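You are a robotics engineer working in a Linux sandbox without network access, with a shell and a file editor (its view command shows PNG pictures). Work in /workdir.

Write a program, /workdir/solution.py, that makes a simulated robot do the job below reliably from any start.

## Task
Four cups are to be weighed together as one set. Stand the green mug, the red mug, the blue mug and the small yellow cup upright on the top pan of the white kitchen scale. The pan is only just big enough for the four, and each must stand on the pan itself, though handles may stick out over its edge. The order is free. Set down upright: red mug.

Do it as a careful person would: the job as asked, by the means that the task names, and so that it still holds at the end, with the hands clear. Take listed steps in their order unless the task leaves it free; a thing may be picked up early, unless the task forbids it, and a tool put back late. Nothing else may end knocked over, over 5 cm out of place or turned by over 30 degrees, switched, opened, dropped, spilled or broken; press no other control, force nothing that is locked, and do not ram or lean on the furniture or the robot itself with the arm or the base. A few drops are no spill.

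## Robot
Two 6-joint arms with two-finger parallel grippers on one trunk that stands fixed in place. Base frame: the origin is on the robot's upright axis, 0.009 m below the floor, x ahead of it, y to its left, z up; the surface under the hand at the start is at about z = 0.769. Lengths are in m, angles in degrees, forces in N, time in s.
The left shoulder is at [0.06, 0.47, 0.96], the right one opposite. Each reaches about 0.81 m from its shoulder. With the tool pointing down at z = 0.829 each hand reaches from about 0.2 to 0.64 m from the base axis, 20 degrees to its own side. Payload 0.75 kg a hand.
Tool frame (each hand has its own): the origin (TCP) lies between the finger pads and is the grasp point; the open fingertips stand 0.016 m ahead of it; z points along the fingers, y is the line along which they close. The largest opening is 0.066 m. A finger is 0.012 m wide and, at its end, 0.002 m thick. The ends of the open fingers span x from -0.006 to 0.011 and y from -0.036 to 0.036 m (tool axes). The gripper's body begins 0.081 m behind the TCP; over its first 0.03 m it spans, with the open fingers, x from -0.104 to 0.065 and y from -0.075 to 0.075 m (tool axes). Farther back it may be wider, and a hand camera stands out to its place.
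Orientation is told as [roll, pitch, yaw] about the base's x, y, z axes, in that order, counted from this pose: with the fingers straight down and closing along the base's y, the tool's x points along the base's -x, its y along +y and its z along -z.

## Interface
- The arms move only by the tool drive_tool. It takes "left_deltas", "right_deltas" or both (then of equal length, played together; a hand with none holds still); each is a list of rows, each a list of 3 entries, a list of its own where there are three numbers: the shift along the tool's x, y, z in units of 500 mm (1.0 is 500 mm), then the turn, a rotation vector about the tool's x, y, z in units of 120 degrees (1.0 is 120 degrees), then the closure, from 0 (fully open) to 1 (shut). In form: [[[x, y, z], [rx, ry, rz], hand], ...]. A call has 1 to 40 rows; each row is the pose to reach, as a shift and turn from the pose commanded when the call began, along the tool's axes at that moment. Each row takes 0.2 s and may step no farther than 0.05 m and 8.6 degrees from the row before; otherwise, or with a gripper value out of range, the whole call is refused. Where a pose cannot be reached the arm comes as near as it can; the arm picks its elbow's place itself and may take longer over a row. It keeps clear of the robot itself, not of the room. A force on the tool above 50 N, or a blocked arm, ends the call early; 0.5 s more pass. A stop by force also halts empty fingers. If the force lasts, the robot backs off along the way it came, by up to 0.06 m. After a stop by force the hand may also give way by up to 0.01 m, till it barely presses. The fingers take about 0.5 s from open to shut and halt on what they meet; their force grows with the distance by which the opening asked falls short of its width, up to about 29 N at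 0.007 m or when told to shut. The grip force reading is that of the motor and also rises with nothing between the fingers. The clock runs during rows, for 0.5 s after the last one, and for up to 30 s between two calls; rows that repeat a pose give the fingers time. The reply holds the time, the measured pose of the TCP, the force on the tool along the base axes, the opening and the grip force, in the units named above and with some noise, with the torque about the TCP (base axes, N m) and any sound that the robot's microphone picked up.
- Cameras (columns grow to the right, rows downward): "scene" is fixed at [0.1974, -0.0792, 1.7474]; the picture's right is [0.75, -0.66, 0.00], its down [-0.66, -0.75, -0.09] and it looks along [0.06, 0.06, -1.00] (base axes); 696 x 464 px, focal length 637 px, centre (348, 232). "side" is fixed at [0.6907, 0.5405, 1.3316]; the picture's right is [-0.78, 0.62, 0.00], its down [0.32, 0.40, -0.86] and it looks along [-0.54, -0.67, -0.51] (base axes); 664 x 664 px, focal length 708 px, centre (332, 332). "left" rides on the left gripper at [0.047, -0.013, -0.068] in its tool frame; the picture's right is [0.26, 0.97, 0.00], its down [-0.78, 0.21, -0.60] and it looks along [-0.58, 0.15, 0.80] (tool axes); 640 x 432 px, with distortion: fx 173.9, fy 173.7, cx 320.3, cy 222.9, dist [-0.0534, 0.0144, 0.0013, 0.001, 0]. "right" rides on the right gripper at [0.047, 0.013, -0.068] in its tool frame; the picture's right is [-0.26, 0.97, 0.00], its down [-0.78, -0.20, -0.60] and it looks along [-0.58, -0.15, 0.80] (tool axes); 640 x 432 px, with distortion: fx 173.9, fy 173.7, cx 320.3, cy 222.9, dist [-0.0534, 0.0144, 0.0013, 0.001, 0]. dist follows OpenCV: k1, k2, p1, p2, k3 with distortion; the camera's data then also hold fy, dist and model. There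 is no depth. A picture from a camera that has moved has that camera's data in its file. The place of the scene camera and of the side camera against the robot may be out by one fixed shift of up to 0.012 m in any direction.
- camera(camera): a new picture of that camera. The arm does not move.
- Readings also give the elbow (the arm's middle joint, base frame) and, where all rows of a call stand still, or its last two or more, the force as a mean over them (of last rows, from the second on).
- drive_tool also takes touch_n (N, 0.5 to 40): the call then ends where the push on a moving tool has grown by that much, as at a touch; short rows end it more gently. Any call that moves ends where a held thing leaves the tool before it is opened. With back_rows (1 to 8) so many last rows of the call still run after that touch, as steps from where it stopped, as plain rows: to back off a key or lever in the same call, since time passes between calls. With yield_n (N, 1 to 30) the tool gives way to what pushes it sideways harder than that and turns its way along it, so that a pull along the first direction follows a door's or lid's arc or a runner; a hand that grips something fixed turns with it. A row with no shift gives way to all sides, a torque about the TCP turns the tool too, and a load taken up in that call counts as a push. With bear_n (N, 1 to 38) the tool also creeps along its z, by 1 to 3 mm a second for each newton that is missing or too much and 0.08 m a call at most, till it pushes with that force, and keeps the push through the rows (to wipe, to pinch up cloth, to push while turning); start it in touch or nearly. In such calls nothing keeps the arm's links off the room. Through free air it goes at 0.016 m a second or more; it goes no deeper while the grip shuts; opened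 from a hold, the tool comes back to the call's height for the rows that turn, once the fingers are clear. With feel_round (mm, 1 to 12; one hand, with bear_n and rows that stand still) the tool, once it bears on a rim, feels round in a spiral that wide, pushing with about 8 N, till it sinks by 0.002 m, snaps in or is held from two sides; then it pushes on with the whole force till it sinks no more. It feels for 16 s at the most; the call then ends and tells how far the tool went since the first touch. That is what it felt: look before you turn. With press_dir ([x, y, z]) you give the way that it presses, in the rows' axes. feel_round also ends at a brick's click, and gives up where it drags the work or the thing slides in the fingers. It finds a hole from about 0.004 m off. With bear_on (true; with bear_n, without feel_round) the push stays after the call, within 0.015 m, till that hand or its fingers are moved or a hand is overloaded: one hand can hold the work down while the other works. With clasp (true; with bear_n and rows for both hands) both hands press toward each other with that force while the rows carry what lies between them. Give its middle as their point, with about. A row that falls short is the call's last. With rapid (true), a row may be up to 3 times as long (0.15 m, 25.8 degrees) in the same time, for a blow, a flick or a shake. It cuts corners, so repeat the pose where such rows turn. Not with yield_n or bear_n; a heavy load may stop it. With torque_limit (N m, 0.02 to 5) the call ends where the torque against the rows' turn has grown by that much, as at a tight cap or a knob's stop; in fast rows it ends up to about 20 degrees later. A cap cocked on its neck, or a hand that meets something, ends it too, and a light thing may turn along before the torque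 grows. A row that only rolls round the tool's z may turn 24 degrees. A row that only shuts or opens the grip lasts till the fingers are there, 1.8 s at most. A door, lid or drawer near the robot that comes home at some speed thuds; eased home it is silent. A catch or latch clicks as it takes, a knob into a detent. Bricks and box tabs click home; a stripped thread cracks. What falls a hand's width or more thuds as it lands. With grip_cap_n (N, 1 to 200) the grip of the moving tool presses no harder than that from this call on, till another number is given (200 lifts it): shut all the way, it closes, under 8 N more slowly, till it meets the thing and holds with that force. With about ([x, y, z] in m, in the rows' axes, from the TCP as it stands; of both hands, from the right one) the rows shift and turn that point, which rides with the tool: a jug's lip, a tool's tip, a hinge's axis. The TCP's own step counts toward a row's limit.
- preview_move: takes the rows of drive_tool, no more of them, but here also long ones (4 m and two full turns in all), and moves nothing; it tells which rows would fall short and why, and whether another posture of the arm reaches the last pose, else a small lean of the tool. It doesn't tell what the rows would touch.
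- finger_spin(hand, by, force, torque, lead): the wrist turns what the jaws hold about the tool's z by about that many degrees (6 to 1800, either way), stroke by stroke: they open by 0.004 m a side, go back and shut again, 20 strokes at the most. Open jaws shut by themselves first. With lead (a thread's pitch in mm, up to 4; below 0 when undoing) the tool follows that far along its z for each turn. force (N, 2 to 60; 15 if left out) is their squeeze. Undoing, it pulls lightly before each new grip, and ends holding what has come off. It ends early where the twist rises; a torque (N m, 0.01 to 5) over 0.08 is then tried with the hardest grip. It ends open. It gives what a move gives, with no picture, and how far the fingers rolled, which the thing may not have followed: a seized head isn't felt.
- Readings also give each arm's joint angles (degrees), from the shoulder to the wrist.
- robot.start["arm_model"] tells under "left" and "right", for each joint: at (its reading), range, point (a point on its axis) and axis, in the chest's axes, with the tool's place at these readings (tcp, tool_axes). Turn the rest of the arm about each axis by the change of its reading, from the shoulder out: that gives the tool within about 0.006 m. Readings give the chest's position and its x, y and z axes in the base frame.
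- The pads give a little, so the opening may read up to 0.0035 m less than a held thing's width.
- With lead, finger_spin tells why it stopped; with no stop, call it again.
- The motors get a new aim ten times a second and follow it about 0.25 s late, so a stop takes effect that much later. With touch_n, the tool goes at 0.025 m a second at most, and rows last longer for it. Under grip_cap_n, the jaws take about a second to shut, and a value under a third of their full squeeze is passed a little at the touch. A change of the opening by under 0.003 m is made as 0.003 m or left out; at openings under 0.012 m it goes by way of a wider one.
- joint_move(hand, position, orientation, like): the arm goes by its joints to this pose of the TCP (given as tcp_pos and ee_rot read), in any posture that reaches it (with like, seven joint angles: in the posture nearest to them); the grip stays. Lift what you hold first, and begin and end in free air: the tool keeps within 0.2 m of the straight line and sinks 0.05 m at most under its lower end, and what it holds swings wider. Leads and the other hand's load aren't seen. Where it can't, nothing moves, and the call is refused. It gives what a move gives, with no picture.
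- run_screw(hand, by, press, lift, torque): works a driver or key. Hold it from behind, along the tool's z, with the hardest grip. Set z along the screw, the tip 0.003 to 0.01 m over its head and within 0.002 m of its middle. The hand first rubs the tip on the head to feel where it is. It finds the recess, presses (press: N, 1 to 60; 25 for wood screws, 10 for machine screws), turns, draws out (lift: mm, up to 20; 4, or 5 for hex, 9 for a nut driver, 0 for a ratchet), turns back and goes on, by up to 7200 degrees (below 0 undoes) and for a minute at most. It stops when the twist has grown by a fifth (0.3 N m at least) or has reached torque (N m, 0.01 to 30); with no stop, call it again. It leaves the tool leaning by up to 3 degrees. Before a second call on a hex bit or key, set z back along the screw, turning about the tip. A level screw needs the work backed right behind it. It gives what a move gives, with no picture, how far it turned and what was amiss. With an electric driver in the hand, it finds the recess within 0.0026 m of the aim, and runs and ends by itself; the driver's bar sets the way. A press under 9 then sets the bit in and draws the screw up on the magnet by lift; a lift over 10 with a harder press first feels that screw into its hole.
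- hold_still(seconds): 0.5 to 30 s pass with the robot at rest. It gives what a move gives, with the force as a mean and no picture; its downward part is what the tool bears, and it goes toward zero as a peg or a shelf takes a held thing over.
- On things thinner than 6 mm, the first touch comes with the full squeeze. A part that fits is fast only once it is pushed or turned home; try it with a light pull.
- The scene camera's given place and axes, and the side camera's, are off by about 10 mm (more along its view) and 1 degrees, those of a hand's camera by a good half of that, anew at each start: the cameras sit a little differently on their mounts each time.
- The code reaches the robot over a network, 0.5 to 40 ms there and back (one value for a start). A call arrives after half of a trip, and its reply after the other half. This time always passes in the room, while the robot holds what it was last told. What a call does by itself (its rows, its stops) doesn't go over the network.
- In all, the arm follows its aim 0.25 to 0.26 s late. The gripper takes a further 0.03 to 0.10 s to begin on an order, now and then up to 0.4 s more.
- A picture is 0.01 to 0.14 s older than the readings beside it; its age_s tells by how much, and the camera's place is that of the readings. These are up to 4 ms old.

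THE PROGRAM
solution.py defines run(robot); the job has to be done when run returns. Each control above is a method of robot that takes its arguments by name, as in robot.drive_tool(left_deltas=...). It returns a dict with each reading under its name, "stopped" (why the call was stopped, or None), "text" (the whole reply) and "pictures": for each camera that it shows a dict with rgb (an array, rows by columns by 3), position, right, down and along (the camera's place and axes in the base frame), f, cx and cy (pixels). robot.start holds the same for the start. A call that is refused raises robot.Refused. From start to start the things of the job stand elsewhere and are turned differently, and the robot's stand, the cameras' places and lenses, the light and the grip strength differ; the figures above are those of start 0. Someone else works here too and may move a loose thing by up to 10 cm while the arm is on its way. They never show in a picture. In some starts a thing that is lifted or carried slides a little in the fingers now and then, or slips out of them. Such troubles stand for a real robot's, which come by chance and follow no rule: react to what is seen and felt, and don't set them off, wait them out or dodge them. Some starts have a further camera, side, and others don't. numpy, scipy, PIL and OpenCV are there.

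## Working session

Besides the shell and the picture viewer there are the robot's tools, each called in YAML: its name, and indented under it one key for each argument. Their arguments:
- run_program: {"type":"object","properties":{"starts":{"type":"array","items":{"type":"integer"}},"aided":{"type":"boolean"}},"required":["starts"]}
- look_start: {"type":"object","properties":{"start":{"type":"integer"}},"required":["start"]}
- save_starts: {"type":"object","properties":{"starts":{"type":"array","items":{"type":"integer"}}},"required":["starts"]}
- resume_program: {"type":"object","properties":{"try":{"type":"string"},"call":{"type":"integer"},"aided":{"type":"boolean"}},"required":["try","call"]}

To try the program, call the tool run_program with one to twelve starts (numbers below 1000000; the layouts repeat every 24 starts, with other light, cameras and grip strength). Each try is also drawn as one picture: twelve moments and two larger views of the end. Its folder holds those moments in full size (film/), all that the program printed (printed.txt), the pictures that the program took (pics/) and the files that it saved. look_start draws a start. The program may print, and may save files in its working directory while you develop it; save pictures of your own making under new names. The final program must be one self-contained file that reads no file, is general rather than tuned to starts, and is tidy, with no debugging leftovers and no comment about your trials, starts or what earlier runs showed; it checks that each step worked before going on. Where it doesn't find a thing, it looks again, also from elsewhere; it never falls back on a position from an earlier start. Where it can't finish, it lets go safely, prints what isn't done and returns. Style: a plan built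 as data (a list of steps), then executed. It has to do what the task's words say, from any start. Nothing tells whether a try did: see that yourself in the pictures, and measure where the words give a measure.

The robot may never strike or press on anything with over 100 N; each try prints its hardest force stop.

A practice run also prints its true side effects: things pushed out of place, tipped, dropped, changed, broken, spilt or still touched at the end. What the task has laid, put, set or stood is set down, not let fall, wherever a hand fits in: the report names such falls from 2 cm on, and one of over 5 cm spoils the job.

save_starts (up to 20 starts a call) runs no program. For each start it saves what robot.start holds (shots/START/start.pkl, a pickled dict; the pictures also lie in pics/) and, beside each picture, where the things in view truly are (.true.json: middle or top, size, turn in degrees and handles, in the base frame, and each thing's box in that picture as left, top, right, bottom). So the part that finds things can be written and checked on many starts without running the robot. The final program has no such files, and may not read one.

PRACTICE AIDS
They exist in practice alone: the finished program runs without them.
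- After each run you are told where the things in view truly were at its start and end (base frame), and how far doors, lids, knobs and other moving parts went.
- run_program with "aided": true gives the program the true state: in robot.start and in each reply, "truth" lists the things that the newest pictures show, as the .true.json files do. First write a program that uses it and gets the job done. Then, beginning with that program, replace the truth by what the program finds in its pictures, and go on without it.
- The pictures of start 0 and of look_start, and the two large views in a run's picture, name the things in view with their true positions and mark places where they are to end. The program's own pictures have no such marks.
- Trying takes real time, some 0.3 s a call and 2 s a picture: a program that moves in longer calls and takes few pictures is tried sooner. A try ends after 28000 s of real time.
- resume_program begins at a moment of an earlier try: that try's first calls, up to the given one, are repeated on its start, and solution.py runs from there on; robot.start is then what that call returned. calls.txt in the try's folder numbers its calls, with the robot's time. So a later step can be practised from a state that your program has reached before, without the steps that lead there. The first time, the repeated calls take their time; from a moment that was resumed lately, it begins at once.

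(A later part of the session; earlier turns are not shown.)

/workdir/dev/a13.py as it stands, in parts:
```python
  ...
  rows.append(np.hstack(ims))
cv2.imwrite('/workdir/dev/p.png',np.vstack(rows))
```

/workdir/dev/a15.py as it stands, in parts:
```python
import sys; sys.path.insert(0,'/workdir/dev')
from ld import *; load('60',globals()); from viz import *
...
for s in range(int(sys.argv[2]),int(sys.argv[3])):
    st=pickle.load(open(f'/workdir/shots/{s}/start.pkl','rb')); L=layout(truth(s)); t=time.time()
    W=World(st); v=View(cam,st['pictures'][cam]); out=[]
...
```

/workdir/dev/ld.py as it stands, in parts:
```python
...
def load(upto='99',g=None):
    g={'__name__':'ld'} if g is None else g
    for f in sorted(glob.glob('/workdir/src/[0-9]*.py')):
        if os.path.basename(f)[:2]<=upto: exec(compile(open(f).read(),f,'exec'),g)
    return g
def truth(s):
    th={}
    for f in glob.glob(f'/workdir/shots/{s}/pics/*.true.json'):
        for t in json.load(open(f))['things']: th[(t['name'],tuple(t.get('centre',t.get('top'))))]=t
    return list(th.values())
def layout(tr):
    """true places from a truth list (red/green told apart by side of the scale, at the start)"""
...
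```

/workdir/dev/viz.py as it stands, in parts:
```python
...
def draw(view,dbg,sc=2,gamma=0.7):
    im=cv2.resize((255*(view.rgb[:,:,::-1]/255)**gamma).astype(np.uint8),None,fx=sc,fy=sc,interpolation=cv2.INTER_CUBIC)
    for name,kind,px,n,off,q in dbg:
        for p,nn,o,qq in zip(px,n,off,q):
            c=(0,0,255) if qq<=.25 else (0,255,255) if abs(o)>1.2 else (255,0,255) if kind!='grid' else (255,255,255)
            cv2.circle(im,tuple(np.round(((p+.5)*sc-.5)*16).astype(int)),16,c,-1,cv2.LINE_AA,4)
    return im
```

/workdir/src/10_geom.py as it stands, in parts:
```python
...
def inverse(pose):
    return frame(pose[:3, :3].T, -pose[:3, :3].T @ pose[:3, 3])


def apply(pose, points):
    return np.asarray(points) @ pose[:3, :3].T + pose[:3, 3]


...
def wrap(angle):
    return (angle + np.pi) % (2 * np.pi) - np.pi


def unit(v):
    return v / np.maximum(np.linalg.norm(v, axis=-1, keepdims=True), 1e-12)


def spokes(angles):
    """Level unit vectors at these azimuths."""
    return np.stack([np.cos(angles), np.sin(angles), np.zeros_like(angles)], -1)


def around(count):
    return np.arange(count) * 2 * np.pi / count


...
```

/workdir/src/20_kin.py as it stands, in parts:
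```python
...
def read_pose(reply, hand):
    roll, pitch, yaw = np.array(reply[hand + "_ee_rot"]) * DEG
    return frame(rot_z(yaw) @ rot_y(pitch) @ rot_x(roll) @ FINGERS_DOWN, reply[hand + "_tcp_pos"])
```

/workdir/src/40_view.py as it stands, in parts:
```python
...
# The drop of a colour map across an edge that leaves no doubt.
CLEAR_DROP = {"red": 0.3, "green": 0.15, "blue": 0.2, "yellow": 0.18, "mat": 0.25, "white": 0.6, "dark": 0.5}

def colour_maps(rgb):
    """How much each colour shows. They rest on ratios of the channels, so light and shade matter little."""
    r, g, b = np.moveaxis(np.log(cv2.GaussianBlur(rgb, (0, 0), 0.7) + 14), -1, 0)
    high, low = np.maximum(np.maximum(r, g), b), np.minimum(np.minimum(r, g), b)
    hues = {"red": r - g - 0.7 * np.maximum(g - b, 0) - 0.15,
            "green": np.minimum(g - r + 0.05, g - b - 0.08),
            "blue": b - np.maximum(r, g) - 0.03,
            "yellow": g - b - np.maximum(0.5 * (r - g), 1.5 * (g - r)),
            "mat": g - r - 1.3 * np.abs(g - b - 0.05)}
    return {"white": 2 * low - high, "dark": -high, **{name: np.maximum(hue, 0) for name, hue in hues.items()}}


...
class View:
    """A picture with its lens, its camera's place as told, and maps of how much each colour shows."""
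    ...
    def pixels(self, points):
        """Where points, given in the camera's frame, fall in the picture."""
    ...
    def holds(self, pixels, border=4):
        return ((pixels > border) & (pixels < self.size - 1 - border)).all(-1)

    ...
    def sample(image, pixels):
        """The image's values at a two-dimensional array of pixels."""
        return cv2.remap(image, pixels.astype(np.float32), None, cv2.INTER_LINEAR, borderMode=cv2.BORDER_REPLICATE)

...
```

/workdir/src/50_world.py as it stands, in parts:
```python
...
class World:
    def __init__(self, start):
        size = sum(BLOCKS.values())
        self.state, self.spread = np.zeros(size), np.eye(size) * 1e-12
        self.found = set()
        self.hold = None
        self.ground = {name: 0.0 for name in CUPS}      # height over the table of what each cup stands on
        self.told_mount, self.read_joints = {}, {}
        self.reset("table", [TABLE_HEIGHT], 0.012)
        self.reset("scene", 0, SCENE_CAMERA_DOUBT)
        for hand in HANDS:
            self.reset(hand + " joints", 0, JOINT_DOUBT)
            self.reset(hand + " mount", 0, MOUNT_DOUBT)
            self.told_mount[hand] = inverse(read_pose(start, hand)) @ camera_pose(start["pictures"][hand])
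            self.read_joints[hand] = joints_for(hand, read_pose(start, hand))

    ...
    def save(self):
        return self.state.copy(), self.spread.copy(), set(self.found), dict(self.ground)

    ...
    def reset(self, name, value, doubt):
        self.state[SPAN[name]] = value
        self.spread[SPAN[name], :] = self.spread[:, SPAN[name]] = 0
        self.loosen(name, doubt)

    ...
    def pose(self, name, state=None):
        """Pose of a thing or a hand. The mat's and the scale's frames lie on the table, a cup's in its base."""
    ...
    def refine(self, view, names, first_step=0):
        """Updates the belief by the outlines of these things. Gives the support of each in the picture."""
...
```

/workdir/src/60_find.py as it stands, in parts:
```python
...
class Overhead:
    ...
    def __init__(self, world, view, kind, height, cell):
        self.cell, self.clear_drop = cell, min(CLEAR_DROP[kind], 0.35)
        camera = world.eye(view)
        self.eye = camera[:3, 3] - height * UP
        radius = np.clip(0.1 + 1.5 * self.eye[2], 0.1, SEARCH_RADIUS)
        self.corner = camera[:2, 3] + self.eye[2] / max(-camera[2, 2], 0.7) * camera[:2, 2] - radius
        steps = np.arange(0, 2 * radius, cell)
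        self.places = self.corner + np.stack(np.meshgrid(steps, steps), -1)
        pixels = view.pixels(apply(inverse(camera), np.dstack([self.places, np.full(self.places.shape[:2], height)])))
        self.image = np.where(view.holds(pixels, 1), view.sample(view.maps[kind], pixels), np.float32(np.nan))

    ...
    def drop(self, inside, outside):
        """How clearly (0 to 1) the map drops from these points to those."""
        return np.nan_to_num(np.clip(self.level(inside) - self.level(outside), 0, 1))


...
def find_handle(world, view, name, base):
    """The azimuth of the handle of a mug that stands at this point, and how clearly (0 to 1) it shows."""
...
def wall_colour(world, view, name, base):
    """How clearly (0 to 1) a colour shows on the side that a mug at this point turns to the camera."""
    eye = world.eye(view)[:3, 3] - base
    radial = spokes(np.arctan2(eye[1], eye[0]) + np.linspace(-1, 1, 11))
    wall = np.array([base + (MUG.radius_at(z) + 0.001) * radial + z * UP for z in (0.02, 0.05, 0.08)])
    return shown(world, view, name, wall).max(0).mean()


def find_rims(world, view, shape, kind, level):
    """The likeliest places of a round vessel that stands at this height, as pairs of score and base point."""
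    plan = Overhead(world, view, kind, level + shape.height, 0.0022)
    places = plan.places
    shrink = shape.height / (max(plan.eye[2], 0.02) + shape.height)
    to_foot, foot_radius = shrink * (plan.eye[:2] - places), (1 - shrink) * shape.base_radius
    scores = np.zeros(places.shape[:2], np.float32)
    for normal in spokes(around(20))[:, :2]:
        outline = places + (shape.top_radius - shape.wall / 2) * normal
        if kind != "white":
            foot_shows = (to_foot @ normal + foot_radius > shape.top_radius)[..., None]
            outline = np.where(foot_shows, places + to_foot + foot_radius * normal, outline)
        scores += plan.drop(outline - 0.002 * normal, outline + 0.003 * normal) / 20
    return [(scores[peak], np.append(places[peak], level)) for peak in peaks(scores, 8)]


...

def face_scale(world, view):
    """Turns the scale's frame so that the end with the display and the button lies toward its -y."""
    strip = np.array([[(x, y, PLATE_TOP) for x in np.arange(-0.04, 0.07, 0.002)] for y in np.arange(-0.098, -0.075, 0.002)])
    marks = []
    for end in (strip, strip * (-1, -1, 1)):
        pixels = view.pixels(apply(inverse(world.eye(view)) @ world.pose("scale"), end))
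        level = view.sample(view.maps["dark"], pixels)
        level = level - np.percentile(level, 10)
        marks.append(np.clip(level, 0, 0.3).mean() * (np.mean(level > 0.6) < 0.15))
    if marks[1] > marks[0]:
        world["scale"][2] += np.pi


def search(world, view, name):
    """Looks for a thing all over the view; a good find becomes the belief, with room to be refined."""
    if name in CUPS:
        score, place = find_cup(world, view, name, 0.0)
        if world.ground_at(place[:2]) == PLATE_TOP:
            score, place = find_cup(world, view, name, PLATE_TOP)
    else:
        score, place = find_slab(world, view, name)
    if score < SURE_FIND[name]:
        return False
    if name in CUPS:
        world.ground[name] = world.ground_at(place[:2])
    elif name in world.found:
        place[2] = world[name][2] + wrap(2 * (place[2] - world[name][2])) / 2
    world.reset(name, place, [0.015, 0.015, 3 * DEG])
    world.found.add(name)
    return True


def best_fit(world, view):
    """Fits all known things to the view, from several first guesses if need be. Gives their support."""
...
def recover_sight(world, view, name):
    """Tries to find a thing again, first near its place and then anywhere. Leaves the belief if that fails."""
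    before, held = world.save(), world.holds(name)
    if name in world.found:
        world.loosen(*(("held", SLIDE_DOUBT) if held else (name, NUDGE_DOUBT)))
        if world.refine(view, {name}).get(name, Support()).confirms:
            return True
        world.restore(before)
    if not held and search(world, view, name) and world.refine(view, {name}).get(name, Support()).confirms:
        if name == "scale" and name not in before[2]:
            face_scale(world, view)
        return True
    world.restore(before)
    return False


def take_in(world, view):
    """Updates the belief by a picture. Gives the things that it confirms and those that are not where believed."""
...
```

```bash
cd /workdir; export OMP_NUM_THREADS=1; python3 -c "
import pickle; st=pickle.load(open('shots/0/start.pkl','rb')); m=st['arm_model']
print(m['left'].keys()); print(str(m['left'])[:900])"; cat > dev/a17.py <<'E'
import sys; sys.path.insert(0,'/workdir/dev')
from ld import *; load('60',globals()); from viz import *
ims=[]
for s in map(int,sys.argv[1:]):
    st=pickle.load(open(f'/workdir/shots/{s}/start.pkl','rb')); L=layout(truth(s))
    W=World(st); v=View('scene',st['pictures']['scene']); take_in(W,v); W.refine(v,W.found)
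    c=v.pixels(apply(inverse(v.told_pose),[*(L['scale'][:2]*.4+.3*L['yellow'][:2]+.3*L['blue'][:2]),0.8])).astype(int)
    im=draw(v,W.debug,1.5); im=cv2.copyMakeBorder(im,300,300,300,300,0); c=(c*1.5).astype(int)+300
    im=im[c[1]-250:c[1]+250,c[0]-250:c[0]+250].copy(); cv2.putText(im,str(s),(5,20),0,.7,(0,255,255),2); ims.append(im)
cv2.imwrite('/workdir/dev/p.png',np.vstack([np.hstack(ims[i:i+4]) for i in range(0,len(ims),4)]))
E
python3 dev/a17.py 8 12 26 16 20 21 2 15
```

```text
dict_keys(['at', 'range', 'point', 'axis', 'slides', 'tcp', 'tool_axes'])
{'at': [53.78, 26.27, 0.0, 59.35, 0.03, 95.29, 53.67], 'range': [[-175.0, 175.0], [-104.0, 70.0], [0.0, 0.0], [2.0, 178.0], [-175.0, 175.0], [-105.0, 126.0], [-175.0, 175.0]], 'point': [[0.06, 0.47, -0.0481], [0.06, 0.47, 0.0], [0.06, 0.47, 0.0], [0.17, 0.3198, 0.2427], [0.2879, 0.1589, 0.2579], [0.3468, 0.0785, 0.2656], [0.3458, 0.0798, 0.1608]], 'axis': [[0.0, 0.0, -1.0], [0.8067, 0.5909, 0.0], [0.0, 0.0, 0.0], [0.8067, 0.5909, 0.0], [-0.5892, 0.8044, -0.0763], [0.8067, 0.5909, -0.0006], [0.0099, -0.0125, 0.9999]], 'slides': [False, False, False, False, False, False, False], 'tcp': [0.3449, 0.081, 0.0658], 'tool_axes': [[-1.0, 0.001, 0.0091], [0.0011, 0.9999, 0.0125], [-0.0091, 0.0125, -0.9999]]}
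```

View /workdir/dev/p.png

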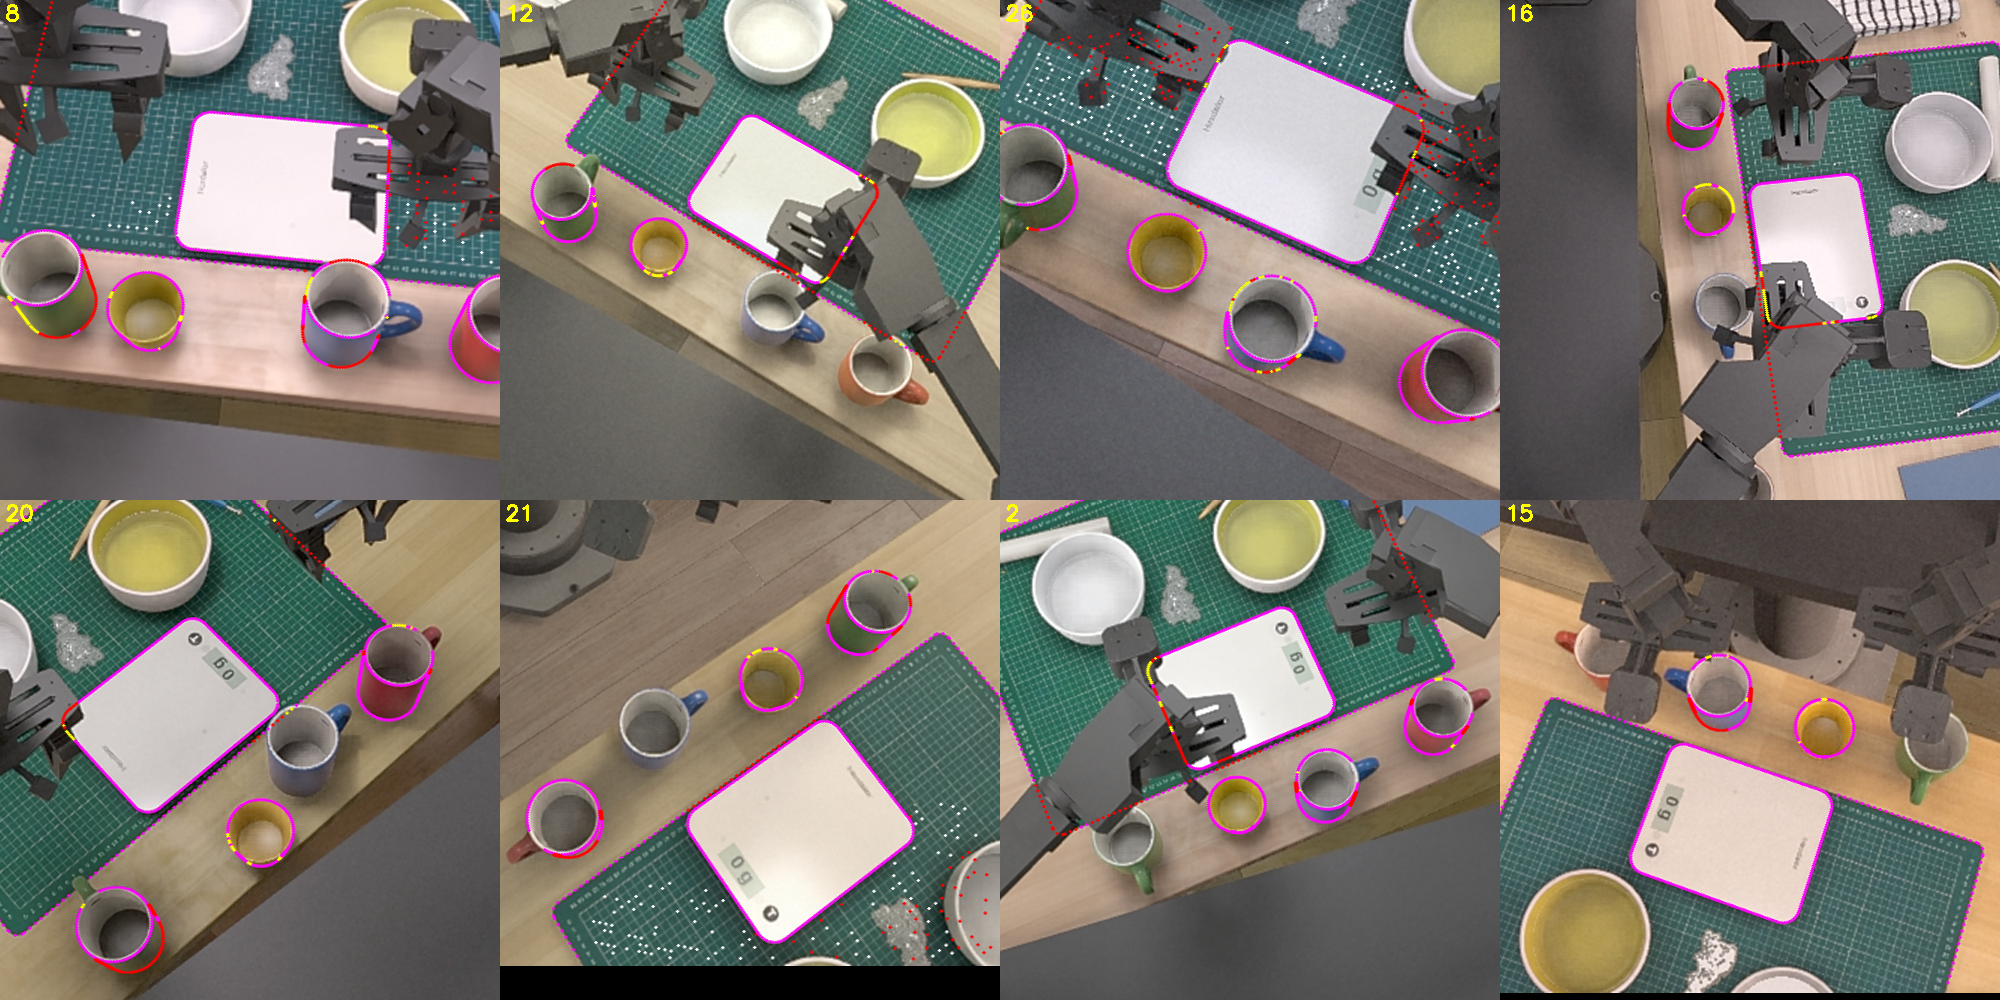

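```bash
cd /workdir; export OMP_NUM_THREADS=1; python3 - <<'E'
s=open('/workdir/src/60_find.py').read()
a=s.index('def face_scale'); b=s.index('def search(')
s=s[:a]+'''def face_scale(world, view):
    """Turns the scale's frame so that the tare button lies where it belongs. False if the button doesn't show."""
    rings = np.array([radius * spokes(around(12)) for radius in (0.004, 0.007, 0.015)]) + PLATE_TOP * UP
    contrasts = []
    for side in (1, -1):
        points = rings + np.append(side * TARE_BUTTON, 0)
        level = view.sample(view.maps["dark"], view.pixels(apply(inverse(world.eye(view)) @ world.pose("scale"), points)))
        contrasts.append(level[:2].mean() - np.percentile(level[2], 75))
    if contrasts[1] > contrasts[0]:
        world["scale"][2] += np.pi
    return max(contrasts) > 0.15


'''+s[b:]
s=s.replace('''        if name == "scale" and name not in before[2]:
            face_scale(world, view)
        return True
''','''        if name != "scale" or known or face_scale(world, view):
            return True
''').replace('''    before, held = world.save(), world.holds(name)
    if name in world.found:''','''    before, held, known = world.save(), world.holds(name), name in world.found
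    if known:''')
s=s.replace("min(CLEAR_DROP[kind], 0.35)","min(CLEAR_DROP[kind], 0.25)")
s=s.replace("scores += plan.drop(outline - 0.002 * normal, outline + 0.003 * normal) / 20","scores += np.max([plan.drop(outline - gap * normal, outline + 0.0028 * normal) for gap in (0.001, 0.003)], 0) / 20")
open('/workdir/src/60_find.py','w').write(s)
s=open('/workdir/src/40_view.py').read()
s=s.replace('''"red": r - g - 0.7 * np.maximum(g - b, 0) - 0.15,''','''"red": r - g - 0.7 * np.maximum(g - b, 0) - 0.08,''')
s=s.replace('''"green": np.minimum(g - r + 0.05, g - b - 0.08),''','''"green": np.minimum(g - r + 0.1, g - b - 0.06),''')
s=s.replace('''"blue": b - np.maximum(r, g) - 0.03,''','''"blue": b - np.maximum(r, g) + 0.04,''')
s=s.replace('"white": 0.6','"white": 0.45')
open('/workdir/src/40_view.py','w').write(s)
E
cat > dev/a18.py <<'E'
import sys; sys.path.insert(0,'/workdir/dev')
from ld import *; load('60',globals()); from viz import *
np.set_printoptions(linewidth=200,precision=2,suppress=True)
def occl(st,eye,p):
    d=9
    for h in HANDS:
        M=read_pose(st,h); pts=[M[:3,3]-z*M[:3,2] for z in (0.02,.08,.14,.2)]; e=np.array(st[h+'_elbow'])
        P=np.array(pts+[pts[-1]+(e-pts[-1])*k for k in(.3,.6,1)]+[SHOULDER[h]+(e-SHOULDER[h])*k for k in (0,.3,.6)]); r=np.array([.05,.11,.08,.05]+[.04]*6)
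        u=unit(p-eye); d=min(d,(np.linalg.norm(np.cross(P-eye,u),axis=1)-r).min())
    return d
for s in range(int(sys.argv[1]),int(sys.argv[2])):
    st=pickle.load(open(f'/workdir/shots/{s}/start.pkl','rb')); L=layout(truth(s))
    W=World(st); v=View('scene',st['pictures']['scene']); W.reset('table',L['table'],.0005)
    for k in THINGS: W.reset(k,L[k],[.001,.001,.01]); W.found.add(k)
    sup=best_fit(W,v); rims=find_rims(W,v,MUG,'white',W['table'][0]); out=[]
    for k in ('green','red','blue'):
        p=W.pose(k)[:3,3]
        if occl(st,W.eye(v)[:3,3],p+.09*UP)<0.02 or k not in sup: continue
        r=[sc for sc,b in rims if np.linalg.norm(b-p)<.006]
        y,c=find_handle(W,v,k,p); oth=max(wall_colour(W,v,m,p)+find_handle(W,v,m,p)[1] for m in('green','red','blue') if m!=k)
        out.append(f"{k[0]} rim{max(r+[0]):.2f} w{wall_colour(W,v,k,p):.2f} h{c:.2f} o{oth:.2f} {wrap(y-L[k][2])/DEG:3.0f} s{sup[k].matched/sup[k].expected:.2f}")
    false=[sc for sc,b in rims if min(np.linalg.norm(b-W.pose(k)[:3,3]) for k in CUPS)>.02]
    print(s,' | '.join(out),f'false {max(false):.2f}',face_scale(W,v),flush=True)
E
(python3 dev/a18.py 0 20 > dev/o1.txt 2>&1 & python3 dev/a18.py 20 40 > dev/o2.txt 2>&1; wait); cat dev/o1.txt dev/o2.txt
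```

```text
0  false 0.74 True
1 g rim1.00 w0.97 h0.94 o0.00   1 s0.92 | r rim1.00 w0.70 h0.56 o0.00   1 s0.63 | b rim0.85 w0.88 h0.72 o0.10   1 s0.97 false 0.78 True
2 b rim0.98 w0.83 h0.72 o0.03   1 s0.83 false 0.87 True
3 g rim0.99 w0.79 h0.64 o0.00   0 s0.87 | r rim0.95 w0.99 h0.66 o0.15   3 s0.95 | b rim0.97 w0.81 h0.70 o0.06   2 s0.82 false 0.77 True
4 r rim1.00 w0.87 h0.65 o0.00   1 s0.89 | b rim0.99 w0.70 h0.64 o0.34   2 s0.85 false 0.82 True
5 g rim1.00 w0.99 h0.57 o0.00  -2 s0.96 | r rim1.00 w0.97 h0.64 o0.50   2 s0.86 | b rim0.94 w0.87 h0.62 o0.35   1 s0.78 false 0.77 True
6 r rim1.00 w0.86 h0.70 o0.00   1 s0.78 | b rim1.00 w0.51 h0.74 o0.15   1 s0.71 false 0.80 True
7 g rim1.00 w0.96 h0.61 o0.00  -2 s0.81 | r rim1.00 w0.68 h0.93 o0.00   1 s0.84 | b rim0.99 w0.39 h0.87 o0.18  -2 s0.80 false 0.72 True
8 g rim0.99 w0.73 h0.63 o0.00  -1 s0.81 false 0.90 False
9 r rim0.91 w0.96 h0.77 o0.60   1 s0.93 | b rim0.79 w0.97 h0.70 o0.02   2 s0.96 false 0.84 True
10 r rim1.00 w0.72 h0.74 o0.00   0 s0.75 | b rim0.91 w0.32 h0.75 o0.02   1 s0.87 false 0.76 True
11 r rim0.97 w0.76 h0.71 o0.00   2 s0.67 false 0.86 True
12 g rim0.80 w0.98 h0.41 o0.00   0 s0.88 false 0.79 False
13 g rim1.00 w0.75 h0.89 o0.00   2 s0.87 false 0.71 True
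14 r rim1.00 w0.98 h0.66 o0.00   0 s0.81 | b rim0.98 w0.29 h0.74 o0.23   0 s0.76 false 0.86 True
15  false 0.66 True
16  false 0.84 True
17 b rim0.95 w0.63 h0.64 o0.03   3 s0.83 false 0.87 True
18  false 0.83 False
19 g rim1.00 w0.52 h0.75 o0.00  -1 s0.96 | r rim1.00 w1.00 h0.88 o0.00  -1 s1.00 | b rim1.00 w0.96 h0.82 o0.02  -1 s0.98 false 0.70 True
20 g rim1.00 w0.44 h0.57 o0.00   1 s0.71 | r rim0.97 w1.00 h0.73 o0.44   1 s0.94 | b rim1.00 w0.44 h0.69 o0.43   1 s0.58 false 0.80 True
21 g rim0.96 w0.80 h0.88 o0.00   2 s0.82 | r rim1.00 w0.36 h0.82 o0.00  -1 s0.66 | b rim1.00 w0.24 h0.76 o0.02   3 s0.50 false 0.75 True
22 g rim1.00 w0.59 h0.84 o0.00  -1 s0.73 | r rim0.99 w1.00 h0.91 o0.86   0 s1.00 | b rim1.00 w0.98 h0.94 o0.00   0 s0.96 false 0.78 True
23 g rim0.93 w0.92 h0.66 o0.00  -2 s0.95 | b rim0.92 w0.69 h0.72 o0.00   1 s0.83 false 0.85 True
24 b rim1.00 w0.32 h0.65 o0.36   1 s0.77 false 0.76 True
25 g rim1.00 w0.94 h0.78 o0.00   1 s0.99 | r rim1.00 w0.24 h0.82 o0.00  -2 s0.78 | b rim1.00 w0.61 h0.79 o0.04   1 s0.84 false 0.80 True
26 r rim1.00 w0.95 h0.69 o0.00   2 s1.00 | b rim0.83 w0.67 h0.69 o0.10   1 s0.74 false 0.80 False
27 b rim0.98 w0.60 h0.75 o0.04   2 s0.81 false 0.79 True
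28 r rim1.00 w1.00 h0.95 o0.00   1 s0.97 | b rim0.98 w0.74 h0.90 o0.03  -1 s1.00 false 0.90 True
29 r rim0.99 w0.96 h0.64 o0.00   2 s1.00 | b rim0.99 w0.47 h0.64 o0.10   4 s0.83 false 0.80 True
30 r rim0.96 w0.46 h0.83 o0.00   1 s0.98 | b rim0.96 w0.30 h0.73 o0.06   1 s0.86 false 0.83 True
31 g rim0.00 w0.64 h0.81 o0.00   1 s0.53 | r rim1.00 w0.88 h0.64 o0.00   1 s0.60 | b rim0.81 w0.22 h0.86 o0.31   1 s0.54 false 0.74 True
32  false 0.83 True
33 r rim1.00 w0.88 h0.72 o0.40   1 s0.98 | b rim0.98 w0.50 h0.72 o0.42   2 s0.78 false 0.84 True
34 r rim1.00 w1.00 h0.47 o0.00   6 s0.91 false 0.78 True
35  false 0.86 True
36  false 0.78 True
37 b rim0.91 w0.76 h0.68 o0.30   2 s0.86 false 0.82 True
38 b rim0.97 w0.77 h0.72 o0.04   0 s0.87 false 0.87 True
39 g rim1.00 w0.97 h0.86 o0.00   0 s0.95 | r rim1.00 w1.00 h0.50 o0.00   1 s0.97 | b rim1.00 w1.00 h0.62 o0.03   1 s1.00 false 0.74 True
```

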